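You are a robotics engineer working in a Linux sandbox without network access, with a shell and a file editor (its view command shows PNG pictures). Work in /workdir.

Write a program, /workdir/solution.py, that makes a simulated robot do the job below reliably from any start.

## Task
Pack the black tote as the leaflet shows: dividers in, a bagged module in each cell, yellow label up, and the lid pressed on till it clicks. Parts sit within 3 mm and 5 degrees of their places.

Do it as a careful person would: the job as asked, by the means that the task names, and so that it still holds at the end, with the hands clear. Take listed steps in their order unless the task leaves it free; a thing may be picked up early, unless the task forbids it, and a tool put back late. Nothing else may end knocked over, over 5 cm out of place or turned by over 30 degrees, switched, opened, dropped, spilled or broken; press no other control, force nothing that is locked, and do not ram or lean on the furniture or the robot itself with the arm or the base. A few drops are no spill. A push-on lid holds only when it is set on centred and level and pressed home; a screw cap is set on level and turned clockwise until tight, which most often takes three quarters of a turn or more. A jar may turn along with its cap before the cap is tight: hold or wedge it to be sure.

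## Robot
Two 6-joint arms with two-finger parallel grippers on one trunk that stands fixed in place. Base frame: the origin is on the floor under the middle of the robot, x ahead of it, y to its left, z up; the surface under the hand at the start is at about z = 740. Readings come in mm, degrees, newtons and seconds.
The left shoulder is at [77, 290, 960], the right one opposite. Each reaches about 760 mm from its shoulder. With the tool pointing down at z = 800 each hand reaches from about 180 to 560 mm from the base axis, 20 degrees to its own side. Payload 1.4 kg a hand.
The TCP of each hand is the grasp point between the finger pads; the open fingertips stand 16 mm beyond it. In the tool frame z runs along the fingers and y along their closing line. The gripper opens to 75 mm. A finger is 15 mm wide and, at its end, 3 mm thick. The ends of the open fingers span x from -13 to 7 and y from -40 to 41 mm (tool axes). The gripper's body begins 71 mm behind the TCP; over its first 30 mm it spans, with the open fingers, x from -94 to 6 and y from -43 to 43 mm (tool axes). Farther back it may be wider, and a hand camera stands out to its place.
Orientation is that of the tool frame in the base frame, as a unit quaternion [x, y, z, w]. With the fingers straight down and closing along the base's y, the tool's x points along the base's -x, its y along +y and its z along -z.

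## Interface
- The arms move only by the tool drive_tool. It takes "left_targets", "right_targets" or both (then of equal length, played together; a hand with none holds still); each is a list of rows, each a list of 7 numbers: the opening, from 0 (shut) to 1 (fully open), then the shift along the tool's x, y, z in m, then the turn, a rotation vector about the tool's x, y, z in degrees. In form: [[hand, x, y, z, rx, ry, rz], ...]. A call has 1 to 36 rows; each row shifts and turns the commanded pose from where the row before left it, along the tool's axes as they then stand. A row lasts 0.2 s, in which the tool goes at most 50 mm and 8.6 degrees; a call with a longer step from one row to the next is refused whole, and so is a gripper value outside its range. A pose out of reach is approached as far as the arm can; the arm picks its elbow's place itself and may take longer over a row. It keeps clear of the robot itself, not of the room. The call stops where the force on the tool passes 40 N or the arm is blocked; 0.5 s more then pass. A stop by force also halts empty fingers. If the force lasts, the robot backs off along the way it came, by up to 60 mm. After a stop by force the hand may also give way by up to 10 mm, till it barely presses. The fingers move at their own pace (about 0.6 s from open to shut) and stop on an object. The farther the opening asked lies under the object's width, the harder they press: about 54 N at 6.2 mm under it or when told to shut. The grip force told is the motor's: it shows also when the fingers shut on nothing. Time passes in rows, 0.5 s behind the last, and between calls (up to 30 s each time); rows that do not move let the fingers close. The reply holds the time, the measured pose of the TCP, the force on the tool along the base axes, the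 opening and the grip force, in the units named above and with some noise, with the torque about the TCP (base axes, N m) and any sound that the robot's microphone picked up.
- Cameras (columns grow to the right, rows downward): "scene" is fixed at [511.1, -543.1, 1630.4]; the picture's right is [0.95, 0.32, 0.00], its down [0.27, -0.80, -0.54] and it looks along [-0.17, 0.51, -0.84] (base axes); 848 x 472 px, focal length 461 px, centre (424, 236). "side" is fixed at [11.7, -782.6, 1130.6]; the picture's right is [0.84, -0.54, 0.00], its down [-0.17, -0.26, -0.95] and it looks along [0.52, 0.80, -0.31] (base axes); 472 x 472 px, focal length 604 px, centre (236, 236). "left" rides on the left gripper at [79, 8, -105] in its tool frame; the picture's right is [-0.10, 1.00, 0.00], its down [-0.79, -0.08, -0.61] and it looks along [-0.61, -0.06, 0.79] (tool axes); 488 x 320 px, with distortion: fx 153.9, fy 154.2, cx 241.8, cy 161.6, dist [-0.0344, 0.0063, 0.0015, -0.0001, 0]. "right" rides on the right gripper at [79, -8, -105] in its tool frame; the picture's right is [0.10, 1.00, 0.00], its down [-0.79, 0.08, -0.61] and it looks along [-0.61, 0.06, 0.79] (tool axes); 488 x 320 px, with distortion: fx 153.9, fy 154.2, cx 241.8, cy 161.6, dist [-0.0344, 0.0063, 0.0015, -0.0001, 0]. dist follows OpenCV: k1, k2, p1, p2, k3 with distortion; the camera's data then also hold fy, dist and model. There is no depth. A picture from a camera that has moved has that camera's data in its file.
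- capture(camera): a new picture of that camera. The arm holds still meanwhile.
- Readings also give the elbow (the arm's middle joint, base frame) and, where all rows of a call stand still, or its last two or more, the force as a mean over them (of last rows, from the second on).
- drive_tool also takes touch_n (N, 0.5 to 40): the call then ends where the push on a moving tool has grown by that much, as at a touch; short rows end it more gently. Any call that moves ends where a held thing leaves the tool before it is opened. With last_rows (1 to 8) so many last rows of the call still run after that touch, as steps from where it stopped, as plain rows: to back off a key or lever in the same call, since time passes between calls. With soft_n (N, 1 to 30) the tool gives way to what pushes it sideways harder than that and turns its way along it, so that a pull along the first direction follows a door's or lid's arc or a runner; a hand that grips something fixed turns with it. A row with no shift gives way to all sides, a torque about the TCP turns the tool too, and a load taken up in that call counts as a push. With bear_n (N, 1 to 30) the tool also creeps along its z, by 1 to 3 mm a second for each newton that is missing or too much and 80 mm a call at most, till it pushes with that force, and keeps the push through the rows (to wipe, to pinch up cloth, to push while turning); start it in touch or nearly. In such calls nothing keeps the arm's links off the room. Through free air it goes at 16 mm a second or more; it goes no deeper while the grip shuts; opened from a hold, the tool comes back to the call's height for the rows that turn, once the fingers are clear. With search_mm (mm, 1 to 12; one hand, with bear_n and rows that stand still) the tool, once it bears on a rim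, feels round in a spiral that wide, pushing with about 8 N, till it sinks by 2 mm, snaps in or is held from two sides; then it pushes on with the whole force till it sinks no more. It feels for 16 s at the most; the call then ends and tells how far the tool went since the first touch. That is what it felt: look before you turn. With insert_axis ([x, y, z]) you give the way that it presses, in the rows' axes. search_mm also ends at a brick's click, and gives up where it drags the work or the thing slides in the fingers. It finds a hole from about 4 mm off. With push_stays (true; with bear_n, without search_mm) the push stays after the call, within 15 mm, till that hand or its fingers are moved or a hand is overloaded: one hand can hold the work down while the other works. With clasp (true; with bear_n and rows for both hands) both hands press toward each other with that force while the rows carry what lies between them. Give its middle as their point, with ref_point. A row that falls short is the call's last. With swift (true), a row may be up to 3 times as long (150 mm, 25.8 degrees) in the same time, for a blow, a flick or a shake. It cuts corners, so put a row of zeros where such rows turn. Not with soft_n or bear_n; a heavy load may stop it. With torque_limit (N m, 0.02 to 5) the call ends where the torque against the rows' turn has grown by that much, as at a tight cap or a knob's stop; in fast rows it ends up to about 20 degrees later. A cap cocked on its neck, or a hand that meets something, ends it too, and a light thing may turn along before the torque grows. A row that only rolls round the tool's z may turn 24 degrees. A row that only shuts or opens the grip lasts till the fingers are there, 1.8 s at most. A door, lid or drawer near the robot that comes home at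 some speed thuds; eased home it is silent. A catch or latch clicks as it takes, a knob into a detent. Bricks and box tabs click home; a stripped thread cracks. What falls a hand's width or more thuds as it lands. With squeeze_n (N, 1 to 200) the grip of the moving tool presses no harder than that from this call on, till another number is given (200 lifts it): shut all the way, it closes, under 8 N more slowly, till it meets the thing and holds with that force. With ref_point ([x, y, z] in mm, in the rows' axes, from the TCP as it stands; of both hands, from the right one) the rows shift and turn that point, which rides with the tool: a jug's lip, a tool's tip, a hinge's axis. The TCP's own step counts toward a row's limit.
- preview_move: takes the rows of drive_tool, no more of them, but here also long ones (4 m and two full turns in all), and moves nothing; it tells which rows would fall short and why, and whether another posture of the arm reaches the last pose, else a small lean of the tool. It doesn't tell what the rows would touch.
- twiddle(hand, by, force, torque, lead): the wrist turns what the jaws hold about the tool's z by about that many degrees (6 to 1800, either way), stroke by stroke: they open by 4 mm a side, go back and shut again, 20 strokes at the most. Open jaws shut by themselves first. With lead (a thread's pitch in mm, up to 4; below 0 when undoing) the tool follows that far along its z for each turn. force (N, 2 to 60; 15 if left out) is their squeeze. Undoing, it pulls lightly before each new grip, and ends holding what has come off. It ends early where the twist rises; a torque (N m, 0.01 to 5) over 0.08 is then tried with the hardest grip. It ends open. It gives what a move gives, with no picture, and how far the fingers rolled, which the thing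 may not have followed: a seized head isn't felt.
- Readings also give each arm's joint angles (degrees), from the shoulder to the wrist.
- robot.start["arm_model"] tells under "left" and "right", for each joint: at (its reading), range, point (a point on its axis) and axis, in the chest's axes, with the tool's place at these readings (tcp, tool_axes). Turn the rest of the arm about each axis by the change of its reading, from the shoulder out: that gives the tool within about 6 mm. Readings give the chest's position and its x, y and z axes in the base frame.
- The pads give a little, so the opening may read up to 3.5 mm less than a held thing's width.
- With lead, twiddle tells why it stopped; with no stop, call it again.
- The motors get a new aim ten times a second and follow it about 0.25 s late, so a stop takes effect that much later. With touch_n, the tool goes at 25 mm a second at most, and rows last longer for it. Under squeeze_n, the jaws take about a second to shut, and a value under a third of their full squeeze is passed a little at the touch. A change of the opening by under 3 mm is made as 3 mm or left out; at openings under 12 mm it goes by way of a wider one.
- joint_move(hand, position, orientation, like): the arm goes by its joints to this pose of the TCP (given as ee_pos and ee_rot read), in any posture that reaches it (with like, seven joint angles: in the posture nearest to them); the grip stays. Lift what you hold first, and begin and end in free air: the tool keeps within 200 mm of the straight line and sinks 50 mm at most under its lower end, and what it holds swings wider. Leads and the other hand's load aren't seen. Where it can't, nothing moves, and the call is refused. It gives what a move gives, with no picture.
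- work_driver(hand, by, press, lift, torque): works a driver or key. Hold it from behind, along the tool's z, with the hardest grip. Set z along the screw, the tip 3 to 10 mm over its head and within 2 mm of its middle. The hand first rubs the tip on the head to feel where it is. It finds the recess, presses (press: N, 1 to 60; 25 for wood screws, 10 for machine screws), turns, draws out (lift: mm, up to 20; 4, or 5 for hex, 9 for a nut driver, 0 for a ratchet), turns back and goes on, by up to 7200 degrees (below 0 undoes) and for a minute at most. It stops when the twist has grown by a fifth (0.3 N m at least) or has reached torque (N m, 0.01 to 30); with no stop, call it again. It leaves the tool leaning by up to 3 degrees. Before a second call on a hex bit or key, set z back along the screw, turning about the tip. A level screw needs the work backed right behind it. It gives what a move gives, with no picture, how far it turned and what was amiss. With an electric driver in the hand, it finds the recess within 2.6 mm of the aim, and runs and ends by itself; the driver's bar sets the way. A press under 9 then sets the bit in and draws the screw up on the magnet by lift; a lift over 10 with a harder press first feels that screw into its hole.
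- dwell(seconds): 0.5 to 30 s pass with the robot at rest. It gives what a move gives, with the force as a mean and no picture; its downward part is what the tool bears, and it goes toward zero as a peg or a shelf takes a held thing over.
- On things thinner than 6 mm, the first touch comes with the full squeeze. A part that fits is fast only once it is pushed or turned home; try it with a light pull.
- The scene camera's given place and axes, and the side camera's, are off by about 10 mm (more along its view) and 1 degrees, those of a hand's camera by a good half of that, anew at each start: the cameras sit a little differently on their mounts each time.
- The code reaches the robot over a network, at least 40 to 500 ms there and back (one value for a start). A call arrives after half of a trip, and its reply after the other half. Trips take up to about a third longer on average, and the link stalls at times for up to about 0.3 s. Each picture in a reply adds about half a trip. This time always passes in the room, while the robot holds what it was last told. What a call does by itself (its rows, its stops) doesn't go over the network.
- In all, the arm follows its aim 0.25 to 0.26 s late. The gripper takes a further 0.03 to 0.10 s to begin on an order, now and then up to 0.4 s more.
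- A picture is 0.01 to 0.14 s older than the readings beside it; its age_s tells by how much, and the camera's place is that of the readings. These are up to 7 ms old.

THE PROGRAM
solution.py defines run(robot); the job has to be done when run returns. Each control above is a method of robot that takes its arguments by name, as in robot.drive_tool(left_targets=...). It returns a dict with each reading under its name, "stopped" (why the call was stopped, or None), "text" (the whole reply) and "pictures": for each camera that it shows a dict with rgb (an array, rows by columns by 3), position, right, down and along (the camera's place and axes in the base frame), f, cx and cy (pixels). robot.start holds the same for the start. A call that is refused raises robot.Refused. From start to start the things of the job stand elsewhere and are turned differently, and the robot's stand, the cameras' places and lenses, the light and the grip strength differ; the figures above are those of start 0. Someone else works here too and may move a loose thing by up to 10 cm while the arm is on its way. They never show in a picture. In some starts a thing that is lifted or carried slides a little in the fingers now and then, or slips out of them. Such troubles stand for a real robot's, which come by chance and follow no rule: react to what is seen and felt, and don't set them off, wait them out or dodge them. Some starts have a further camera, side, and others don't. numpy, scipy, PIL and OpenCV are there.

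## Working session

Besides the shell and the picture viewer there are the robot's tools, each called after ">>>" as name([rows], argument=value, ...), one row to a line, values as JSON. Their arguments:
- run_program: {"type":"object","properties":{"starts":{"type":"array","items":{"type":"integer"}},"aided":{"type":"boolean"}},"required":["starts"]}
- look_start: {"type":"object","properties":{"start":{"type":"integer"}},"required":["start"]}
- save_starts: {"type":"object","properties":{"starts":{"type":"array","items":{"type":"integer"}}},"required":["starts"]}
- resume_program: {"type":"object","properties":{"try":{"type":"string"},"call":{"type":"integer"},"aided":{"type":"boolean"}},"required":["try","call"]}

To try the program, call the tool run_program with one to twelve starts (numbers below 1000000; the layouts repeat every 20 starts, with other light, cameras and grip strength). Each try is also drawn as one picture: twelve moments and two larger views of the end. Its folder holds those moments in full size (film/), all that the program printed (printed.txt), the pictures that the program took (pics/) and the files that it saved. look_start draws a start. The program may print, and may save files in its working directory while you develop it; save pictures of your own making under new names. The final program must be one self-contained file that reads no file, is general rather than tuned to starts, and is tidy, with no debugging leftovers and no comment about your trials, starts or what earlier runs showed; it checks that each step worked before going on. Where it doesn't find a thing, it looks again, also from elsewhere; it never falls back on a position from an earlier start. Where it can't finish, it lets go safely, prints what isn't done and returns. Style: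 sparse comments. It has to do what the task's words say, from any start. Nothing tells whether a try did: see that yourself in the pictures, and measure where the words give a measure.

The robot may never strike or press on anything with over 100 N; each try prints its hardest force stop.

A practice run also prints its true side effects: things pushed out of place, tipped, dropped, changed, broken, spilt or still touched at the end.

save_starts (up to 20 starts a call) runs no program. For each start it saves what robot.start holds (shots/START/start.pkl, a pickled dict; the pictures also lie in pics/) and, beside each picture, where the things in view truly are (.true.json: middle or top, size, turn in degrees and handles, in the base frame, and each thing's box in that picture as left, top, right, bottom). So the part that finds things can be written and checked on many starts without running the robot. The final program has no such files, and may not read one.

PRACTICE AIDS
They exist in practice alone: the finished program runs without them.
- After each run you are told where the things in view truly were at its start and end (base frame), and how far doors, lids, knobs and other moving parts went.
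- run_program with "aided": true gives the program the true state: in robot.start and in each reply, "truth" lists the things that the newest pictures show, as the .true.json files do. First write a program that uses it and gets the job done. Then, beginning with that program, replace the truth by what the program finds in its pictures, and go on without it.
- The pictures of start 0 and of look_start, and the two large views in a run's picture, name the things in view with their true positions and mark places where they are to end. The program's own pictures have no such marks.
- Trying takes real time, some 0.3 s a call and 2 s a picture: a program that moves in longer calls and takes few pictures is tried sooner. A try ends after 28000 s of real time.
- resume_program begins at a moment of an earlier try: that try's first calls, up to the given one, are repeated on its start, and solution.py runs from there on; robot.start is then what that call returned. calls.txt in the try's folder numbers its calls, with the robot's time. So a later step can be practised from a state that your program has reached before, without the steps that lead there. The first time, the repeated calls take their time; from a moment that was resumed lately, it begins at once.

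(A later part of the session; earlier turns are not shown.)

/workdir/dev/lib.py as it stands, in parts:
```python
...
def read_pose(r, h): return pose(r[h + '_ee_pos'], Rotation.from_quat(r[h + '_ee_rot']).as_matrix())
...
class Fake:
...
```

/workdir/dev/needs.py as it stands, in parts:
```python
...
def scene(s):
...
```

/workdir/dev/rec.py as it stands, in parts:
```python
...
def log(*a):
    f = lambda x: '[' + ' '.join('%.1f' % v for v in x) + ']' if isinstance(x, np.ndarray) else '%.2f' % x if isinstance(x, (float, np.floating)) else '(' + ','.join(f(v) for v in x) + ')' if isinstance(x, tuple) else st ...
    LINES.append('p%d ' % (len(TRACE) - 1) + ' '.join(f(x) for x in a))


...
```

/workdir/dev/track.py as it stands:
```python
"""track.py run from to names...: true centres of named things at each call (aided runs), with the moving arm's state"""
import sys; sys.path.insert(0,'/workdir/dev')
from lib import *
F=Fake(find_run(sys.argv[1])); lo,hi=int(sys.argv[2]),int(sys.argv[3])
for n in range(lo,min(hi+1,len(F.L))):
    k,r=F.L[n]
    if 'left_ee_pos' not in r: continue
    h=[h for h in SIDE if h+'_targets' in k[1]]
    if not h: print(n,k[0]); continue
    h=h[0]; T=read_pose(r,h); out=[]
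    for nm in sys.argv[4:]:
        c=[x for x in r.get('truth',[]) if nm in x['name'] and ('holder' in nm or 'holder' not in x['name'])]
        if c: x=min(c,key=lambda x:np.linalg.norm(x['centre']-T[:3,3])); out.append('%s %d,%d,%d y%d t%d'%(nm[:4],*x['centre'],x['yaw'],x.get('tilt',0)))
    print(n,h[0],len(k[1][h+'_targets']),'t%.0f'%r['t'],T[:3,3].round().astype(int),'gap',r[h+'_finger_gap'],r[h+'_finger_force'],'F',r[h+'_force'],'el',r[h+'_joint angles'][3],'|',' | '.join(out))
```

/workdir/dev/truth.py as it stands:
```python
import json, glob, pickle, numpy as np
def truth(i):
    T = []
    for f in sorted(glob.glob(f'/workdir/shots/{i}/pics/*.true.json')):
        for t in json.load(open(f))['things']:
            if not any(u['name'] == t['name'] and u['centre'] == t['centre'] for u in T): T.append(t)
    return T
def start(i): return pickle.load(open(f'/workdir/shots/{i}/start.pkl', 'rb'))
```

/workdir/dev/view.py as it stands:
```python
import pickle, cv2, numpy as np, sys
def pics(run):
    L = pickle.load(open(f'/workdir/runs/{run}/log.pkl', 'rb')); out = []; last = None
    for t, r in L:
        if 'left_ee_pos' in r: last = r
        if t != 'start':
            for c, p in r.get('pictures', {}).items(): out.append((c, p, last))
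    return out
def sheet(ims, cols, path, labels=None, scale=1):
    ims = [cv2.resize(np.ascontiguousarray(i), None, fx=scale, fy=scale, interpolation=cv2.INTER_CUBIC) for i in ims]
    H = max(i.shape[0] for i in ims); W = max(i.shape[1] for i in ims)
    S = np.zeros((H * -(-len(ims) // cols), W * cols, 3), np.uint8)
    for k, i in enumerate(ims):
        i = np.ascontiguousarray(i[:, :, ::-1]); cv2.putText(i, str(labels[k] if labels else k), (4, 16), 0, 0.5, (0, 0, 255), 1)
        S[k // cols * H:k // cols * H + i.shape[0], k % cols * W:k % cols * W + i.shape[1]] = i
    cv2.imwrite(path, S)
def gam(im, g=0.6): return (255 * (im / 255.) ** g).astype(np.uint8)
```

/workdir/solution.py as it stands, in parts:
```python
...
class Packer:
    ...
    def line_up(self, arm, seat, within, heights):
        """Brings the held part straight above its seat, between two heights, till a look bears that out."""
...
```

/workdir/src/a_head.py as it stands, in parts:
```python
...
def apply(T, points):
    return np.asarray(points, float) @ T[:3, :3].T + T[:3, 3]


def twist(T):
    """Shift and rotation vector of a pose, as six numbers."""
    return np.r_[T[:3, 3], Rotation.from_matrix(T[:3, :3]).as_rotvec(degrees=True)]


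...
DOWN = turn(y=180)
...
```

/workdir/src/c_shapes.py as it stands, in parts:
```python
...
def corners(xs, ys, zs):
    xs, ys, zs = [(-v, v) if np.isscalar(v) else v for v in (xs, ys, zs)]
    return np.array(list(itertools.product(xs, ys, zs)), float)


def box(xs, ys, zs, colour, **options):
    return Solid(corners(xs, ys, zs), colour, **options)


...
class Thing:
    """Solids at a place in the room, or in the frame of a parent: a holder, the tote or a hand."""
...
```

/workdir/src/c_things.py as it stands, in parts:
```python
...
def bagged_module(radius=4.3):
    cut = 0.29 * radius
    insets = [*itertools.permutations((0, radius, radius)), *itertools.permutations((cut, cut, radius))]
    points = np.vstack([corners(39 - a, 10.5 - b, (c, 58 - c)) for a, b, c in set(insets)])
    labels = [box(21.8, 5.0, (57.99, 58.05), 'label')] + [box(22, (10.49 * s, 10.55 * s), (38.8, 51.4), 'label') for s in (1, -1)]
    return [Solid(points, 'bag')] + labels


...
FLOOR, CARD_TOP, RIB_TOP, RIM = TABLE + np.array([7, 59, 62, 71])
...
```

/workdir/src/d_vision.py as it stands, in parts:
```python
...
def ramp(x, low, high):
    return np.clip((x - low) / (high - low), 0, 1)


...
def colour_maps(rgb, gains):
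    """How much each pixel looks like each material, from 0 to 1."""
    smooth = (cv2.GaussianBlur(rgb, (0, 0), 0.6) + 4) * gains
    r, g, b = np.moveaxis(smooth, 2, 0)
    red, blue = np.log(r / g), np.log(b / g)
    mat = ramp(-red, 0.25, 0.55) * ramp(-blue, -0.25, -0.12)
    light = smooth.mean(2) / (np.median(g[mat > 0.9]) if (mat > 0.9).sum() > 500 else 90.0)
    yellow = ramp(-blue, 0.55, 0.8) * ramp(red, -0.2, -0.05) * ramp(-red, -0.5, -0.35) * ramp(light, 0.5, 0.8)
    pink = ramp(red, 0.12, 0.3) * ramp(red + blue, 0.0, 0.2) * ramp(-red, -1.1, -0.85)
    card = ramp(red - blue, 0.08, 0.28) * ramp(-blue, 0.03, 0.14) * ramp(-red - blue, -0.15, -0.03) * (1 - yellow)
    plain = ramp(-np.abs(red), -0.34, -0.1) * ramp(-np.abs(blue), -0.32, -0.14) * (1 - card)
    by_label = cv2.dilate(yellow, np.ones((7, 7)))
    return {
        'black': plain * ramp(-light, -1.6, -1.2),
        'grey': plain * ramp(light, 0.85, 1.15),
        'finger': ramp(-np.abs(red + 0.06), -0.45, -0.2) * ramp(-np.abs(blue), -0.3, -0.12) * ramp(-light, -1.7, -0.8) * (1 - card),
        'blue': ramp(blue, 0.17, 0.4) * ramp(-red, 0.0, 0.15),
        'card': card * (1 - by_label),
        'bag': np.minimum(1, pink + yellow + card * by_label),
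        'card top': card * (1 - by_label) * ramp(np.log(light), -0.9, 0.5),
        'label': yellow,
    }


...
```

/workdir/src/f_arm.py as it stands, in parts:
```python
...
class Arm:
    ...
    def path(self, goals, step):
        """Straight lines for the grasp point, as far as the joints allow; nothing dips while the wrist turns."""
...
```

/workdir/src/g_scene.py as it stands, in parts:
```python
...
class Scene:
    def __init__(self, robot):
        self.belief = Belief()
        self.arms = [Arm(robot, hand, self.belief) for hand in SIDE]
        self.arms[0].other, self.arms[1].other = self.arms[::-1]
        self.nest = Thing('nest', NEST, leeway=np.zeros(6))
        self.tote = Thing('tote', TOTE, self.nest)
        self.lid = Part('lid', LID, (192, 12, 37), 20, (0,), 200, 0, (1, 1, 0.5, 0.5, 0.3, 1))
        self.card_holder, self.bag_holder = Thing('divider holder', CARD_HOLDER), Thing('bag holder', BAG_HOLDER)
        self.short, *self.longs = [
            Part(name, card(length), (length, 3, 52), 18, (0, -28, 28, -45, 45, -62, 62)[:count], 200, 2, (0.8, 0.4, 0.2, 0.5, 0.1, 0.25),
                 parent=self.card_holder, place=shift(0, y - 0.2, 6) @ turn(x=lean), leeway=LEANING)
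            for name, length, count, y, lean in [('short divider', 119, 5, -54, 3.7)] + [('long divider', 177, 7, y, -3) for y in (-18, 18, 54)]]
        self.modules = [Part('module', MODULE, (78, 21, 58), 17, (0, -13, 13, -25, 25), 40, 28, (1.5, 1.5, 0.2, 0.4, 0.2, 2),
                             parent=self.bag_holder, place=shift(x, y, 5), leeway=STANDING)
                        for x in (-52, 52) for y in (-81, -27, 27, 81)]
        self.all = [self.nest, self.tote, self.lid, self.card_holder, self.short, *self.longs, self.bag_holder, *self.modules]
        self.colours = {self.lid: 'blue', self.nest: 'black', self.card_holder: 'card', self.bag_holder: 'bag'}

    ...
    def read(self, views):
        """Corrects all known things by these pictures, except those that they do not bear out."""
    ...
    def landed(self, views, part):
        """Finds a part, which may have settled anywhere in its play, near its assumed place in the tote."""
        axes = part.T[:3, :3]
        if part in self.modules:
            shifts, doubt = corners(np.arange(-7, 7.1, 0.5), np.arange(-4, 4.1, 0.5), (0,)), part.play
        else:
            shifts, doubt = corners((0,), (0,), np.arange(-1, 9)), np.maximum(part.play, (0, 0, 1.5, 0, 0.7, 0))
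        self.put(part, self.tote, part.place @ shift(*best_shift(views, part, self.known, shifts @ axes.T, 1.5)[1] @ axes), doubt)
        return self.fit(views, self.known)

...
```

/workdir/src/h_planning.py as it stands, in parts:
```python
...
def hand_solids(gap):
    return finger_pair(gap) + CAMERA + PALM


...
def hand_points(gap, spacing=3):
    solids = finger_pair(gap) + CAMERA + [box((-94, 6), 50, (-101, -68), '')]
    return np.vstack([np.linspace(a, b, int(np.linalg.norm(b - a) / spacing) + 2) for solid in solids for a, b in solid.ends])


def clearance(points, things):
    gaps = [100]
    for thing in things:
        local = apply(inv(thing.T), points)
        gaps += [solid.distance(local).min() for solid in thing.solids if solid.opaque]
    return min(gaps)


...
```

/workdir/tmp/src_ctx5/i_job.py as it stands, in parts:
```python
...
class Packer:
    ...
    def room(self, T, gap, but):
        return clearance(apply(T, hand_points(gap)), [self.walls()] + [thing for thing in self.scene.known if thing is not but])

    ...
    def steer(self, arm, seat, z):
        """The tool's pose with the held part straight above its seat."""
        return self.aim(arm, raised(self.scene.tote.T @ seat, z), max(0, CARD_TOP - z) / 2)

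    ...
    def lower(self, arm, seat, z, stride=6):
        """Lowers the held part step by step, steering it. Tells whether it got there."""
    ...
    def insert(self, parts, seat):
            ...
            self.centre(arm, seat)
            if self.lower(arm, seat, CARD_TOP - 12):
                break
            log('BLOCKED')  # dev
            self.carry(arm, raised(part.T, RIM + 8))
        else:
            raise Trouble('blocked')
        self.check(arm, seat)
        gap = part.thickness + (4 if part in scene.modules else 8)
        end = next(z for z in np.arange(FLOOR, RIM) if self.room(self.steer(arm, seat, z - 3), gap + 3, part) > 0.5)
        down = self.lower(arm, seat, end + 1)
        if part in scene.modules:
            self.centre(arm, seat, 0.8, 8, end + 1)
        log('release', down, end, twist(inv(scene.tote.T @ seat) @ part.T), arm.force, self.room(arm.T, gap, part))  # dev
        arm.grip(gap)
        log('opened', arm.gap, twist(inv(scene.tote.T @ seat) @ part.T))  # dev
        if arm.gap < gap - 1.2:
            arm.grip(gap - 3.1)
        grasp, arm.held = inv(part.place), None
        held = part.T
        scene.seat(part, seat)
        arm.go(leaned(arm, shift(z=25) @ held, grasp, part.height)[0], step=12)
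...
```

```bash
cd /workdir && python3 - <<'E'
p='src/d_vision.py'; s=open(p).read()
s=s.replace("        'label': yellow,\n","        'label': ramp(red, -0.1, 0.05) * ramp(-blue, -0.05, 0.5),\n")
open(p,'w').write(s)
p='src/c_things.py'; s=open(p).read()
s=s.replace("box(21.8, 5.0, (57.99, 58.05), 'label')","box(21.9, 5.35, (57.99, 58.05), 'label')")
open(p,'w').write(s)
p='src/g_scene.py'; s=open(p).read()
s=s.replace("(78, 21, 58), 17, (0, -13, 13, -25, 25), 40, 28,","(78, 21, 58), 12, (0, -13, 13, -25, 25), 40, 21,")
s=s.replace("corners(np.arange(-7, 7.1, 0.5), np.arange(-4, 4.1, 0.5), (0,)), part.play","corners((0,), np.arange(-4, 4.1, 0.5), (0,)), part.play")
open(p,'w').write(s)
p='src/i_job.py'; s=open(p).read()
old=s[s.index("        gap = part.thickness + (4 if part in scene.modules else 8)"):s.index("        log('release'")]
new='''        gap, spare = (24, 0) if part in scene.modules else (11, 3)
        end = 1 + next(z for z in np.arange(FLOOR, RIM + 60) if room(scene, self.steer(arm, seat, z - spare), gap + 3) > 0.5)
        down = self.lower(arm, seat, end)
        if part in scene.modules:
            self.line_up(arm, seat, 0.65, (end - 1, end + 1.5))
'''
s=s.replace(old,new)
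open(p,'w').write(s)
E
grep -n "gap - 3.1" -B3 -A3 src/i_job.py; ./build.sh dev/m_try.py
```

```text
311-        arm.grip(gap)
312-        log('opened', arm.gap, twist(inv(scene.tote.T @ seat) @ part.T))  # dev
313-        if arm.gap < gap - 1.2:
314:            arm.grip(gap - 3.1)
315-        grasp, held = inv(part.place), part.T
316-        scene.lodge(part, scene.tote, seat, part.play)
317-        arm.go(leaned(arm, shift(z=25) @ held, grasp, part.height)[0], step=12)
```

>>> run_program(starts=[17,28,168,41], aided=true)

```text
start 17: the program ran to its end; ended at 1372 s after 923 calls; force stops 0; side effects: none; picture: runs/020_start17/film.png
truly, at the start (base frame, mm): short divider middle [488.0, 210.0, 772.0], turned -82.0 degrees; long divider middle [527.0, 216.0, 772.0], turned -82.0 degrees; long divider middle [562.0, 221.0, 772.0], turned -82.0 degrees; long divider middle [598.0, 227.0, 772.0], turned -82.0 degrees; bagged module middle [482.0, -366.0, 774.0], turned -79.0 degrees; bagged module middle [535.0, -356.0, 774.0], turned -79.0 degrees; bagged module middle [588.0, -346.0, 774.0], turned -79.0 degrees; bagged module middle [641.0, -336.0, 774.0], turned -79.0 degrees; bagged module middle [501.0, -468.0, 774.0], turned -79.0 degrees; bagged module middle [554.0, -458.0, 774.0], turned -79.0 degrees; bagged module middle [608.0, -448.0, 774.0], turned -79.0 degrees; bagged module middle [661.0, -438.0, 774.0], turned -79.0 degrees; blue lid middle [396.0, -69.0, 758.0], turned -83.0 degrees; scrap tray middle [495.0, 600.0, 754.0], turned -93.0 degrees; divider holder middle [543.0, 219.0, 751.0], turned -82.0 degrees; bag holder middle [571.0, -402.0, 747.0], turned -79.0 degrees
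truly, at the end (base frame, mm): short divider middle [580.0, -69.0, 773.0], turned 0.0 degrees; long divider middle [580.0, -69.0, 773.0], turned -90.0 degrees; long divider middle [611.0, -69.0, 773.0], turned -90.0 degrees; long divider middle [549.0, -69.0, 773.0], turned -90.0 degrees; bagged module middle [628.0, -24.0, 776.0], turned 91.0 degrees; bagged module middle [532.0, -26.0, 776.0], turned -90.0 degrees; bagged module middle [564.0, -26.0, 776.0], turned 91.0 degrees; bagged module middle [566.0, -113.0, 776.0], turned 92.0 degrees; bagged module middle [594.0, -27.0, 776.0], turned 90.0 degrees; bagged module middle [596.0, -112.0, 776.0], turned 91.0 degrees; bagged module middle [626.0, -112.0, 776.0], turned 94.0 degrees; bagged module middle [537.0, -113.0, 776.0], turned 90.0 degrees; blue lid middle [580.0, -70.0, 821.0], turned -90.0 degrees; scrap tray middle [495.0, 600.0, 754.0], turned -93.0 degrees; bag holder middle [571.0, -402.0, 747.0], turned -79.0 degrees; divider holder middle [543.0, 219.0, 751.0], turned -82.0 degrees
the module and the tote are not seen together; trying again

start 28: the program ran to its end; ended at 676 s after 456 calls; force stops 0; side effects: none; picture: runs/020_start28/film.png
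truly, at the start (base frame, mm): short divider middle [405.0, 349.0, 772.0], turned -130.0 degrees; long divider middle [435.0, 324.0, 772.0], turned -130.0 degrees; long divider middle [463.0, 301.0, 772.0], turned -130.0 degrees; long divider middle [491.0, 278.0, 772.0], turned -130.0 degrees; bagged module middle [418.0, -207.0, 774.0], turned -80.0 degrees; bagged module middle [471.0, -198.0, 774.0], turned -80.0 degrees; bagged module middle [525.0, -189.0, 774.0], turned -80.0 degrees; bagged module middle [578.0, -180.0, 774.0], turned -80.0 degrees; bagged module middle [436.0, -310.0, 774.0], turned -80.0 degrees; bagged module middle [489.0, -301.0, 774.0], turned -80.0 degrees; bagged module middle [542.0, -291.0, 774.0], turned -80.0 degrees; bagged module middle [596.0, -282.0, 774.0], turned -80.0 degrees; blue lid middle [344.0, 38.0, 758.0], turned -89.0 degrees; divider holder middle [448.0, 313.0, 751.0], turned -130.0 degrees; bag holder middle [507.0, -245.0, 747.0], turned -80.0 degrees; scrap tray middle [445.0, 700.0, 754.0], turned -93.0 degrees
truly, at the end (base frame, mm): short divider middle [530.0, 29.0, 773.0], turned -180.0 degrees; long divider middle [500.0, 30.0, 773.0], turned -90.0 degrees; long divider middle [562.0, 30.0, 773.0], turned -90.0 degrees; long divider middle [531.0, 30.0, 773.0], turned -90.0 degrees; bagged module middle [576.0, 71.0, 776.0], turned -91.0 degrees; bagged module middle [473.0, -192.0, 774.0], turned -80.0 degrees; bagged module middle [547.0, 74.0, 776.0], turned -90.0 degrees; bagged module middle [580.0, -179.0, 774.0], turned -80.0 degrees; bagged module middle [438.0, -310.0, 774.0], turned -80.0 degrees; bagged module middle [492.0, -301.0, 774.0], turned -80.0 degrees; bagged module middle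 [515.0, 72.0, 776.0], turned -90.0 degrees; bagged module middle [598.0, -282.0, 774.0], turned -80.0 degrees; blue lid middle [344.0, 38.0, 758.0], turned -89.0 degrees; bag holder middle [509.0, -245.0, 747.0], turned -80.0 degrees; divider holder middle [448.0, 313.0, 751.0], turned -130.0 degrees; black tote middle [530.0, 30.0, 777.0], turned -90.0 degrees
the module slipped out; trying again
Trouble('the module is lost')

start 168: the program ran to its end; ended at 758 s after 533 calls; force stops 0; side effects: none; picture: runs/020_start168/film.png
truly, at the start (base frame, mm): short divider middle [405.0, 349.0, 772.0], turned -130.0 degrees; long divider middle [435.0, 324.0, 772.0], turned -130.0 degrees; long divider middle [463.0, 301.0, 772.0], turned -130.0 degrees; long divider middle [491.0, 278.0, 772.0], turned -130.0 degrees; bagged module middle [418.0, -207.0, 774.0], turned -80.0 degrees; bagged module middle [471.0, -198.0, 774.0], turned -80.0 degrees; bagged module middle [525.0, -189.0, 774.0], turned -80.0 degrees; bagged module middle [578.0, -180.0, 774.0], turned -80.0 degrees; bagged module middle [436.0, -310.0, 774.0], turned -80.0 degrees; bagged module middle [489.0, -301.0, 774.0], turned -80.0 degrees; bagged module middle [542.0, -291.0, 774.0], turned -80.0 degrees; bagged module middle [596.0, -282.0, 774.0], turned -80.0 degrees; blue lid middle [344.0, 38.0, 758.0], turned -89.0 degrees; divider holder middle [448.0, 313.0, 751.0], turned -130.0 degrees; black tote middle [530.0, 30.0, 777.0], turned -90.0 degrees; bag holder middle [507.0, -245.0, 747.0], turned -80.0 degrees
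truly, at the end (base frame, mm): short divider middle [531.0, 31.0, 773.0], turned 180.0 degrees; long divider middle [501.0, 31.0, 773.0], turned -90.0 degrees; long divider middle [562.0, 31.0, 773.0], turned -90.0 degrees; long divider middle [531.0, 31.0, 773.0], turned -90.0 degrees; bagged module middle [576.0, 73.0, 776.0], turned -91.0 degrees; bagged module middle [486.0, 75.0, 776.0], turned -91.0 degrees; bagged module middle [547.0, 74.0, 776.0], turned -90.0 degrees; bagged module middle [578.0, -180.0, 774.0], turned -80.0 degrees; bagged module middle [435.0, -307.0, 774.0], turned -80.0 degrees; bagged module middle [575.0, -14.0, 776.0], turned -89.0 degrees; bagged module middle [516.0, 74.0, 776.0], turned -91.0 degrees; bagged module middle [595.0, -282.0, 774.0], turned -80.0 degrees; blue lid middle [344.0, 38.0, 758.0], turned -89.0 degrees; bag holder middle [507.0, -245.0, 747.0], turned -80.0 degrees; black tote middle [531.0, 30.0, 777.0], turned -90.0 degrees; divider holder middle [448.0, 313.0, 751.0], turned -130.0 degrees
the module slipped out; trying again
Trouble('the module is lost')

start 41: the program ran to its end; ended at 908 s after 686 calls; force stops 0; side effects: bagged module is still touched; picture: runs/020_start41/film.png
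truly, at the start (base frame, mm): short divider middle [321.0, 191.0, 772.0], turned -100.0 degrees; long divider middle [360.0, 184.0, 772.0], turned -100.0 degrees; long divider middle [395.0, 178.0, 772.0], turned -100.0 degrees; long divider middle [431.0, 172.0, 772.0], turned -100.0 degrees; bagged module middle [262.0, -396.0, 774.0], turned -74.0 degrees; bagged module middle [314.0, -381.0, 774.0], turned -74.0 degrees; bagged module middle [366.0, -366.0, 774.0], turned -74.0 degrees; bagged module middle [418.0, -350.0, 774.0], turned -74.0 degrees; bagged module middle [292.0, -496.0, 774.0], turned -74.0 degrees; bagged module middle [344.0, -481.0, 774.0], turned -74.0 degrees; bagged module middle [395.0, -465.0, 774.0], turned -74.0 degrees; bagged module middle [447.0, -450.0, 774.0], turned -74.0 degrees; blue lid middle [243.0, -150.0, 758.0], turned -90.0 degrees; black tote middle [430.0, -120.0, 777.0], turned -90.0 degrees; divider holder middle [376.0, 182.0, 751.0], turned -100.0 degrees; bag holder middle [355.0, -423.0, 747.0], turned -74.0 degrees
truly, at the end (base frame, mm): short divider middle [431.0, -120.0, 773.0], turned -180.0 degrees; long divider middle [461.0, -121.0, 773.0], turned -90.0 degrees; long divider middle [400.0, -121.0, 773.0], turned -90.0 degrees; long divider middle [431.0, -120.0, 773.0], turned -90.0 degrees; bagged module middle [262.0, -396.0, 774.0], turned -73.0 degrees; bagged module middle [314.0, -381.0, 774.0], turned -73.0 degrees; bagged module middle [446.0, -77.0, 860.0], turned -90.0 degrees; bagged module middle [476.0, -75.0, 776.0], turned -90.0 degrees; bagged module middle [292.0, -496.0, 774.0], turned -73.0 degrees; bagged module middle [344.0, -481.0, 774.0], turned -73.0 degrees; bagged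 module middle [395.0, -465.0, 774.0], turned -73.0 degrees; bagged module middle [447.0, -450.0, 774.0], turned -73.0 degrees; blue lid middle [243.0, -150.0, 758.0], turned -90.0 degrees; black tote middle [431.0, -120.0, 777.0], turned -90.0 degrees; divider holder middle [376.0, 182.0, 751.0], turned -100.0 degrees; tote leaflet middle [681.0, -240.0, 873.0], turned -87.0 degrees
the module does not go in; trying again
the module does not go in; trying again
the module does not go in; trying again
the module does not go in; trying again
the module does not go in; trying again
the module does not go in; trying again
the module does not go in; trying again
Trouble('the module could not be placed')
```

```bash
cd /workdir; grep -n "plan module" runs/020_start41/log.txt | head -3; awk '/plan module/{c++} c==2' runs/020_start41/log.txt | head -50 | cut -c1-150; python3 dev/err.py 020_start41 58 72 | awk '!s[$4 $5 $6 $7 $8]++' | cut -c1-140
```

```text
136:p46 plan module 0.58 (right,[0.0 0.0 62.9],[0.0 -10.0 0.0])
163:p58 plan module 0.45 (right,[0.0 0.0 62.0],[0.0 -0.0 0.0])
220:p78 plan module 0.00 (right,[-0.2 -0.2 62.1],[0.2 -0.7 -0.2])
p58 plan module 0.45 (right,[0.0 0.0 62.0],[0.0 -0.0 0.0])
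p59 at part (78,80) [364.1 -364.5 745.0]
p60 at part (82,82) [364.1 -364.6 745.0]
p60 gripped 20.30 32.30 [-0.7 0.2 0.9] [0.1 -1.0 -0.3 -0.1 0.2 0.0]
p62 held (105,113) (219,225) off [-2.8 -3.0 82.8 -0.3 0.4 -0.1]
p62   low [-1.7 -1.6 74.5 0.0 0.3 -0.1] [1.2 -0.1 0.1] 0.27
p62    TEXT 296 right hand out of reach, approached as far as the arm can: row 2 (row 2: the arm would meet the other arm; short by 3.0 mm and 0.0 deg
p62   low [-1.5 -1.1 69.7 0.0 0.3 -0.1] [0.1 -0.6 -0.2] 0.00
p62   cen [1.5 1.1 0.0 -0.0 -0.3 0.1]
p62   cen [1.5 1.0 0.0 -0.0 -0.3 0.1]
p62   cen [1.4 1.0 0.0 -0.0 -0.3 0.1]
p62   cen [1.4 1.0 0.0 -0.0 -0.3 0.1]
p62   cen [1.4 0.9 0.0 -0.0 -0.3 0.1]
p62   cen [1.4 0.9 0.0 -0.0 -0.3 0.1]
p64 held (128,135) (222,229) off [-1.9 -0.6 69.6 -0.0 0.3 -0.1]
p64   cen [1.9 0.6 0.0 0.0 -0.3 0.1]
p64   cen [1.9 0.6 0.0 0.0 -0.3 0.1]
p64   cen [1.8 0.5 0.0 0.0 -0.3 0.1]
p64   cen [1.8 0.5 0.0 0.0 -0.3 0.0]
p64   cen [1.8 0.5 0.0 0.0 -0.3 0.0]
p64   cen [1.7 0.4 0.0 0.0 -0.3 0.0]
p64   cen [1.7 0.4 0.0 0.0 -0.3 0.0]
p66 held (130,136) (220,228) off [-1.7 -0.3 69.2 0.0 0.3 0.0]
p66   cen [1.7 0.3 0.0 -0.0 -0.3 -0.0]
p66   low [-1.8 -0.3 69.1 0.0 0.3 0.0] [-0.3 -0.9 0.1] 4.87
p66   low [-1.8 -0.3 69.1 0.0 0.3 0.0] [0.4 -0.2 -0.8] 10.72
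p66   low [-1.8 -0.2 69.1 0.0 0.3 0.0] [-0.1 0.4 0.0] 16.58
p66 BLOCKED
p68 held (122,130) (215,223) off [-3.5 2.9 85.2 0.7 0.7 0.1]
p68   low [0.0 -0.1 81.7 0.0 0.0 -0.3] [2.3 1.3 1.5] 15.17
p68   low [0.4 -0.3 74.7 -0.0 -0.0 -0.2] [0.0 -0.5 0.4] 16.20
p68   cen [-0.7 -0.3 -12.3 -0.0 -0.0 0.1]
p68   cen [0.2 -0.5 -0.3 -0.0 -0.0 0.2]
p70 held (120,124) (220,227) off [-0.4 1.0 76.5 0.2 0.2 -0.2]
p70   cen [0.4 -1.0 -0.5 -0.2 -0.2 0.2]
p70   low [1.0 -0.4 73.4 0.0 -0.2 -0.2] [0.8 0.7 0.2] 17.01
p70 BLOCKED
p72 held (123,136) (215,223) off [0.5 -0.1 86.8 0.0 0.0 -0.2]
p72   low [0.2 -0.5 79.6 0.0 0.0 -0.2] [2.3 1.0 1.1] 12.66
p72   low [0.3 0.8 71.1 0.1 -0.0 -0.2] [0.4 0.9 -0.5] 12.04
p72   low [-0.2 0.2 68.8 0.0 0.1 -0.3] [0.8 0.5 -0.7] 12.90
p72   cen [0.2 -0.2 0.0 -0.0 -0.1 0.3]
p74 held (130,136) (220,229) off [0.1 0.4 69.0 0.1 0.0 -0.2]
p74   cen [-0.1 -0.4 0.0 -0.1 -0.0 0.2]
p74   low [0.7 0.5 68.3 0.1 0.1 -0.1] [1.2 1.1 0.2] 18.34
p74 BLOCKED
p76 held (122,131) (215,222) off [-0.6 1.6 86.7 0.4 0.2 -0.1]
p76   low [1.0 -0.5 80.9 -0.0 -0.0 0.1] [5.6 2.6 1.3] 13.56
p76   low [0.4 0.9 71.7 0.2 0.0 0.1] [1.8 1.7 0.2] 12.42
p76   low [0.3 1.0 67.6 0.2 0.0 0.1] [1.4 0.9 -0.5] 11.81
61 r HELD bagged d=[-3.1  2.4 -0.2] yaw 0 tilt est 1 true 1 (105, 113) |  d=[-3.3  2.1  0. ] yaw 
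63 r HELD bagged d=[-3.3  2.4  0.6] yaw 0 tilt est 0 true 1 (128, 135) |  d=[-3.3  2.2  0. ] yaw 
65 r HELD bagged d=[-3.6  2.6  0.2] yaw 0 tilt est 0 true 1 (130, 136) |  d=[-3.2  2.2  0. ] yaw 
67 r HELD bagged d=[-3.5  1.8  0.2] yaw 0 tilt est 1 true 0 (122, 130) |  d=[-3.2  2.1  0. ] yaw 
69 r HELD bagged d=[-3.7  1.7  0.5] yaw -0 tilt est 0 true 0 (120, 124) |  d=[-3.2  2.1  0. ] yaw 
71 r HELD bagged d=[-3.6  2.5 -0.2] yaw 0 tilt est 0 true 1 (123, 136) |  d=[-3.1  2.1  0. ] yaw 
```

```bash
cd /workdir && for r in 28 168; do tail -22 runs/020_start$r/log.txt | grep -v -E "^  |^ *$" | cut -c1-220; done; python3 dev/track.py 020_start28 432 456 module "bag holder" | cut -c1-170;  python3 dev/track.py 020_start168 515 533 module "bag holder" | cut -c1-170
```

```text
p93 PLACED module (88,94) [-0.5 -0.3 0.1 -0.0 -0.0 -0.4]
p93 SNAP 440 652.60
p93 plan module 1.21 (right,[0.0 0.0 62.9],[0.0 -35.0 0.0])
p94 at part (93,97) [464.9 -196.1 745.0]
p95 at part (84,88) [464.9 -196.1 745.0]
p95 gripped 20.20 34.90 [0.9 0.2 2.5] [0.3 1.8 1.2 -0.4 0.1 0.1]
p95    TEXT 451 stopped in row 6 (right hand): the held thing left the tool; the commanded pose is now the measured one
p95 SETBACK the module slipped out
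p95 Traceback (most recent call last):
<run_path>.Trouble: the module is lost
p119 PLACED module (71,91) [-0.7 0.6 0.0 -0.2 -0.0 -0.1]
p119 SNAP 513 730.40
p119 plan module 1.92 (right,[0.0 0.0 62.9],[0.0 -35.0 0.0])
p120 at part (55,57) [428.4 -308.2 745.0]
p121 at part (75,76) [428.4 -308.2 745.0]
p121 gripped 20.10 33.90 [0.9 -0.6 -0.2] [-0.8 0.1 -2.4 -0.0 0.1 -0.2]
p121    TEXT 528 stopped in row 6 (right hand): the held thing left the tool; the commanded pose is now the measured one
p121 SETBACK the module slipped out
p121 Traceback (most recent call last):
<run_path>.Trouble: the module is lost
434 r 2 t644 [513  83 826] gap 24.0 0.1 F [0.2, 0.6, -0.8] el 53.8 | modu 515,72,776 y-90 t0
435 r 2 t645 [514  83 847] gap 24.0 0.0 F [5.9, 3.3, -1.5] el 51.7 | modu 515,72,776 y-90 t0
436 r 1 t646 [513  81 862] gap 45.1 0.1 F [-5.4, -2.9, -0.2] el 50.9 | modu 515,72,776 y-90 t0
437 dwell
440 dwell
441 r 11 t657 [ 473 -194  855] gap 42.0 0.1 F [-1.1, 0.2, -0.1] el 84.8 | modu 473,-198,774 y-80 t0 | bag  509,-245,747 y-80 t0
442 l 3 t658 [361 200 878] gap 15.0 0.2 F [-0.5, 0.7, -0.5] el 120.1 | modu 515,72,776 y-90 t0 | bag  509,-245,747 y-80 t0
443 dwell
445 r 3 t662 [ 476 -196  831] gap 42.0 0.1 F [-3.3, -0.1, 0.6] el 87.0 | modu 473,-198,774 y-80 t0 | bag  509,-245,747 y-80 t0
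446 dwell
448 r 3 t665 [ 475 -196  809] gap 42.0 0.1 F [-0.6, -0.2, 0.3] el 88.6 | modu 473,-198,774 y-80 t0 | bag  509,-245,747 y-80 t0
449 r 1 t666 [ 474 -195  807] gap 42.0 0.0 F [-3.1, -0.1, 0.4] el 88.6 | modu 473,-198,774 y-80 t0 | bag  509,-245,747 y-80 t0
450 r 2 t668 [ 475 -196  807] gap 20.2 34.9 F [0.9, 0.2, 2.5] el 88.6 | modu 475,-198,774 y-80 t1 | bag  509,-245,747 y-80 t0
451 r 7 t670 [ 473 -197  877] gap 0.0 45.0 F [0.7, -0.1, -0.3] el 80.8 | modu 473,-192,774 y-80 t0 | bag  509,-245,747 y-80 t0
452 dwell
453 dwell
515 dwell
516 l 3 t740 [420 110 877] gap 13.9 0.1 F [-1.4, 1.4, 0.4] el 95.0 | modu 486,75,776 y-91 t0 | bag  507,-245,747 y-80 t0
517 dwell
519 r 2 t743 [ 434 -311  828] gap 42.2 0.0 F [1.7, -0.9, 0.5] el 94.9 | modu 436,-310,774 y-80 t0 | bag  507,-245,747 y-80 t0
520 dwell
522 r 3 t746 [ 433 -311  806] gap 42.2 0.1 F [-1.5, -0.3, 0.2] el 96.3 | modu 436,-310,774 y-80 t0 | bag  507,-245,747 y-80 t0
523 r 1 t747 [ 434 -311  807] gap 42.2 0.0 F [1.5, -1.4, 0.2] el 96.2 | modu 436,-310,774 y-80 t0 | bag  507,-245,747 y-80 t0
524 r 1 t748 [ 435 -310  806] gap 42.2 0.0 F [-0.1, -0.3, 0.7] el 96.3 | modu 436,-310,774 y-80 t0 | bag  507,-245,747 y-80 t0
525 r 1 t749 [ 434 -310  805] gap 42.2 0.1 F [-0.3, -0.9, 0.7] el 96.4 | modu 436,-310,774 y-80 t0 | bag  507,-245,747 y-80 t0
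526 r 1 t749 [ 433 -310  804] gap 42.2 0.1 F [-0.3, 0.1, 0.4] el 96.4 | modu 436,-310,774 y-80 t0 | bag  507,-245,747 y-80 t0
527 r 2 t751 [ 433 -310  802] gap 20.1 33.9 F [0.9, -0.6, -0.2] el 96.3 | modu 436,-310,774 y-80 t0 | bag  507,-245,747 y-80 t0
528 r 6 t753 [ 432 -311  881] gap 4.7 0.1 F [0.1, -0.2, -1.0] el 88.0 | modu 434,-307,774 y-80 t2 | bag  507,-245,747 y-80 t0
529 dwell
530 dwell
```

```bash
cd /workdir && cat > tmp/t.py <<'E'
import sys; sys.path.insert(0,'/workdir/dev')
from lib import *
def links(r,h):
    T=read_pose(r,h); q=np.delete(r[h+'_joint angles'],2); e=np.array(r[h+'_elbow'])
    wrist=T[:3,3]-44*T[:3,0]-166.3*T[:3,2]
    return T,e,wrist
for run in sorted(glob.glob('runs/01[5-8]*')+glob.glob('runs/020*')):
    F=Fake(run.split('/')[-1]); out=[]; best=(1e9,)
    for n,(c,r) in enumerate(F.L):
        if 'left_ee_pos' not in r: continue
        A,B=read_pose(r,'left'),read_pose(r,'right')
        if np.linalg.norm((A-B)[:3,3])>400: continue
        if 'other arm' in r['text'] or n%7==0:
            d=clearance(apply(A,hand_points(15,8)),[Thing(solids=hand_solids(15),place=B)])
            if 'other arm' in r['text']: print(run,n,'MEET %.0f'%d,A[:3,3],twist(A@DOWN)[3:],B[:3,3],twist(B@DOWN)[3:],'cam-cam %.0f'%np.linalg.norm(apply(A,[79,8,-105])-apply(B,[79,-8,-105])), 'wrists %.0f'%np.linalg.norm(links(r,'left')[2]-links(r,'right')[2]))
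            elif np.linalg.norm((A-B)[:3,3])>90: best=min(best,(d,n))
    print(run,'least',np.round(best))
E
python3 tmp/t.py | cut -c1-220 | awk '!s[$1 $3]++'; grep -rn "preview" dev/*.py | head -3
```

```text
runs/015_start21 least [53. 42.]
runs/015_start31 least [ 22. 406.]
runs/016_start104 least [ 10. 483.]
runs/016_start125 least [ 12. 266.]
runs/016_start146 least [30. 49.]
runs/016_start168 least [30. 63.]
runs/016_start189 least [ 32. 168.]
runs/016_start210 least [ 11. 518.]
runs/016_start232 least [ 18. 133.]
runs/016_start254 least [41. 49.]
runs/016_start279 least [ 19. 231.]
runs/016_start41 least [  7. 210.]
runs/016_start62 least [ 19. 567.]
runs/016_start83 least [  4. 455.]
runs/017_start104 least [ 10. 413.]
runs/017_start17 least [41. 42.]
runs/017_start26 least [  5. 819.]
runs/017_start34 least [ 13. 651.]
runs/018_start17 least [39. 49.]
runs/018_start26 least [ 25. 693.]
runs/018_start28 least [ 20. 637.]
runs/018_start29 743 MEET 20 [330.4  97.9 852.6] [-3.22  0.69 19.8 ] [487.2 -17.6 875.2] [ -2.65   0.25 -85.69] cam-cam 225 wrists 219
runs/018_start29 least [ 19. 826.]
runs/020_start168 least [ 32. 448.]
runs/020_start17 least [ 34. 462.]
runs/020_start28 least [42. 70.]
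runs/020_start41 296 MEET 0 [346.1  67.6 879.5] [ -0.46 -16.8    7.6 ] [447.7 -67.8 880.7] [-2.68 -2.68 90.86] cam-cam 299 wrists 136
runs/020_start41 least [ -0. 350.]
```

View /workdir/runs/020_start41/film.png

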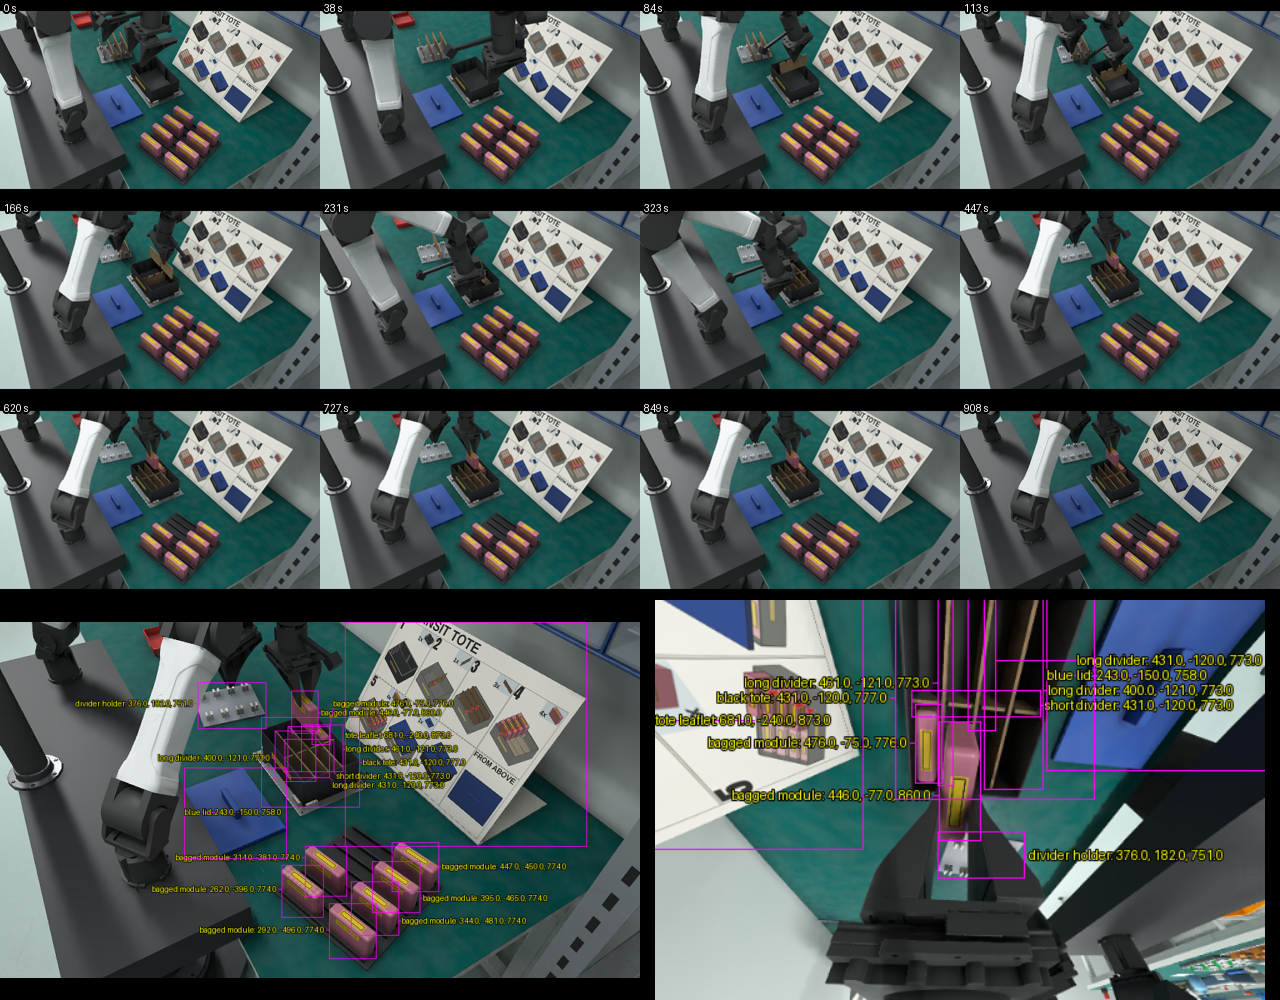

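```bash
cd /workdir && grep -E "^p(7[3-9]|8[0-3]) " runs/018_start29/log.txt | cut -c1-200 | tail -32; grep -E "TEXT|SETB|BLOCK|plan|release|opened|PLACED|slid" runs/020_start17/log.txt | cut -c1-200 | sed -n '16,200p'; python3 dev/drops.py runs/020_start17 -v
```

```text
p75   cen [-0.9 -0.5 -1.6 -0.1 -0.1 -0.3]
p75   cen [-0.7 -0.2 -1.8 0.3 0.1 0.0]
p75   cen [-0.1 0.5 -1.7 0.1 0.1 0.1]
p75   cen [-1.4 0.3 -1.7 -0.0 0.1 0.1]
p77 held (95,110) (168,184) off [1.1 -0.9 24.8 -0.1 -0.2 -0.2]
p77   cen [-1.1 0.9 -1.7 0.1 0.2 0.2]
p77   cen [-1.1 0.9 -1.7 0.1 0.2 0.2]
p77   cen [-0.9 0.6 -1.6 0.2 0.1 0.0]
p77   cen [-1.2 0.7 -1.7 0.2 0.3 -0.1]
p77   cen [-1.3 0.5 -1.6 0.2 0.4 -0.1]
p77   cen [-1.2 0.5 -1.5 0.2 0.3 -0.2]
p77   cen [-1.1 0.1 -1.5 0.2 0.3 -0.2]
p79 held (99,115) (172,185) off [1.5 -0.6 24.7 -0.3 -0.3 0.2]
p79   cen [-1.5 0.6 -1.7 0.3 0.3 -0.2]
p79   cen [-1.5 0.6 -1.7 0.3 0.3 -0.2]
p79   cen [-1.5 1.0 -1.7 0.3 0.2 -0.2]
p79   cen [-1.6 0.7 -2.1 0.5 0.4 -0.1]
p79   cen [-1.5 0.6 -2.0 0.5 0.4 -0.1]
p79   cen [-1.4 0.7 -1.7 0.2 0.4 -0.1]
p79   cen [-0.5 1.3 -1.6 0.2 0.2 0.0]
p81 held (99,111) (166,185) off [1.5 -1.0 24.9 -0.4 -0.3 0.1]
p81   cen [-1.5 1.0 -1.9 0.4 0.3 -0.1]
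p81   cen [-1.5 1.0 -1.9 0.4 0.3 -0.1]
p81   cen [-2.3 1.0 -1.6 0.2 0.3 -0.2]
p81   cen [-1.9 0.6 -1.6 0.3 0.2 -0.3]
p81   cen [-2.0 0.8 -1.6 0.7 0.3 -0.1]
p81   cen [-2.0 0.8 -1.4 0.4 0.2 -0.1]
p81   cen [-1.9 0.7 -1.4 0.4 0.2 -0.1]
p83 held (97,111) (169,184) off [1.7 -1.2 24.9 -0.5 -0.3 0.1]
p83   cen [-1.7 1.2 -1.9 0.5 0.3 -0.1]
p83 release False 767.00 [1.7 -1.2 24.9 -0.5 -0.3 0.1] [-0.8 2.2 3.8] 4.70
p83 opened 25.20 [1.4 -0.3 25.1 -0.2 -0.3 0.2]
p41 plan long divider 21.09 (left,[-28.0 0.0 49.4],[0.0 -50.0 0.0])
p49 release True 748.00 [0.4 -1.0 0.3 -0.3 -0.2 -0.1] [-1.7 1.6 0.3] 5.82
p49 opened 10.80 [0.7 -0.3 -0.9 -0.1 -0.3 -0.0]
p51 PLACED long divider (95,96) [-0.0 0.2 0.3 -0.3 0.2 -0.1]
p51 plan module 39.85 (right,[-25.0 0.0 60.2],[0.0 -58.0 0.0])
p63 release True 764.00 [-0.1 -2.4 18.4 -7.2 -0.2 -0.0] [-2.1 0.1 -1.1] 1.51
p63 opened 23.90 [-1.6 -4.2 18.3 -7.5 -0.1 -0.3]
p65 PLACED module (42,49) [0.0 -6.3 0.1 0.2 -0.0 0.9]
p65 plan module 12.59 (right,[-25.0 0.0 60.2],[0.0 -58.0 0.0])
p77 release True 766.00 [0.4 0.3 19.9 0.2 -0.3 0.0] [-1.5 0.4 -0.5] 0.63
p77 opened 24.20 [1.0 -1.7 23.7 -0.2 -0.6 -0.0]
p79 PLACED module (38,40) [-1.1 0.8 0.0 0.0 -0.0 0.1]
p79 plan module 5.00 (right,[0.0 0.0 61.4],[0.0 -50.0 0.0])
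p89 release True 765.00 [-0.0 -0.0 17.6 0.1 0.0 0.1] [1.0 -0.1 -0.2] 1.48
p89 opened 23.90 [-0.3 -0.0 16.2 -0.0 0.1 0.1]
p91 PLACED module (74,75) [0.4 -0.1 0.1 -0.1 0.0 0.1]
p91 plan module 2.02 (right,[13.0 0.0 62.3],[0.0 10.0 0.0])
p101 release True 765.00 [-0.4 0.6 18.8 -0.1 -0.0 -0.0] [0.8 0.6 0.2] 2.54
p101 opened 24.20 [-0.4 0.7 18.6 -0.1 -0.0 -0.0]
p103 PLACED module (74,81) [-0.3 -1.8 0.0 0.0 -0.0 0.4]
p103 plan module 38.16 (right,[13.0 0.0 60.2],[0.0 -58.0 0.0])
p115 release True 766.00 [-0.5 -1.9 20.4 -4.2 -0.1 -0.1] [-2.5 -0.7 -0.9] 0.91
p115 opened 24.20 [-0.0 -3.7 24.4 -4.6 -0.1 -0.2]
p117 PLACED module (36,36) [0.9 -1.4 -0.0 0.1 0.0 1.1]
p117 plan module 7.13 (right,[0.0 0.0 60.2],[0.0 -58.0 0.0])
p129 SETBACK the module and the tote are not seen together
p129 plan module 1.81 (right,[1.2 0.1 57.7],[-0.0 -57.7 0.1])
p139 release True 758.00 [-0.9 -0.0 9.8 0.1 -0.2 -0.1] [3.0 -0.7 0.4] 0.61
p139 opened 24.20 [-0.9 0.2 10.0 0.2 -0.2 -0.2]
p141 PLACED module (58,58) [1.2 -0.4 0.1 0.1 0.0 -0.7]
p141 plan module 11.64 (right,[0.0 0.0 62.3],[0.0 -43.0 0.0])
p151 release True 758.00 [0.1 0.4 9.8 0.1 0.1 -0.4] [-2.5 -0.4 -1.3] 0.83
p151 opened 24.50 [0.2 -1.4 12.0 -0.3 0.0 0.2]
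p153 PLACED module (70,71) [0.2 -1.7 0.1 0.1 0.0 1.2]
p153 plan module 12.30 (right,[0.0 0.0 60.2],[0.0 -58.0 0.0])
p163 release True 767.00 [-0.6 -0.0 19.1 0.1 -0.0 0.0] [0.0 -0.3 0.0] 0.94
p163 opened 24.50 [0.7 -3.7 20.7 -0.8 -0.5 0.2]
p165 PLACED module (27,30) [0.7 -3.2 -0.0 0.0 0.0 -0.3]
p165 plan lid 2.58 (right,[0.0 0.0 32.4],[0.0 -50.0 0.0])
p201    TEXT 912 heard: snap
start17 63 r [46.5 43.5] esterr [-0.3 -0.4] at release [-1.5  0.5] h 18.0 tilt 7.0 drop [5. 0.] end [3.5 0.5] end esterr [ 2.4 -0.2] (42, 49)
start17 77 r [15.5 43.5] esterr [0.3 0.1] at release [-0.5  0.5] h 20.0 tilt 1.0 drop [ 0. -1.] end [-0.5 -0.5] end esterr [-0.3 -0.3] (38, 40)
start17 89 r [-15.5  43.5] esterr [-0.4 -0.2] at release [0.5 0.5] h 17.0 tilt 0.0 drop [0. 0.] end [0.5 0.5] end esterr [-0.4  0.2] (74, 75)
start17 101 r [-46.5  43.5] esterr [ 0.6 -0.7] at release [0.5 1.5] h 18.0 tilt 2.0 drop [-2.  0.] end [-1.5  1.5] end esterr [ 0.1 -0.9] (74, 81)
start17 115 r [ 46.5 -43.5] esterr [ 2.8 -1.4] at release [-3.5  0.5] h 22.0 tilt 4.0 drop [3. 1.] end [-0.5  1.5] end esterr [ 1.4 -0.9] (36, 36)
start17 139 r [ 15.5 -43.5] esterr [-0.4 -2.8] at release [0.5 1.5] h 10.0 tilt 1.0 drop [0. 0.] end [0.5 1.5] end esterr [-0.1 -0.6] (58, 58)
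start17 151 r [-15.5 -43.5] esterr [-0.9 -0.6] at release [0.5 0.5] h 10.0 tilt 2.0 drop [ 1. -1.] end [ 1.5 -0.5] end esterr [0.2 0.4] (70, 71)
start17 163 r [-46.5 -43.5] esterr [-0.9 -0.4] at release [ 1.5 -0.5] h 19.0 tilt 3.0 drop [2. 1.] end [3.5 0.5] end esterr [ 0.2 -0.1] (27, 30)
inner 4 (outward +) esterr, at release, drop, end, end esterr
 mean [ 0.29  0.82 -0.25 -0.25 -0.25  0.   -0.5  -0.25 -0.05  0.02 14.25] 
 std  [0.48 1.17 0.43 0.83 0.43 0.71 0.71 0.83 0.28 0.39 4.38]
outer 4 (outward +) esterr, at release, drop, end, end esterr
 mean [ 0.7   0.16 -1.75  0.5   2.   -0.5   0.25  0.    0.85 -0.03 19.25] 
 std  [1.32 0.82 1.09 0.71 2.55 0.5  2.59 1.12 1.1  0.65 1.64]
```

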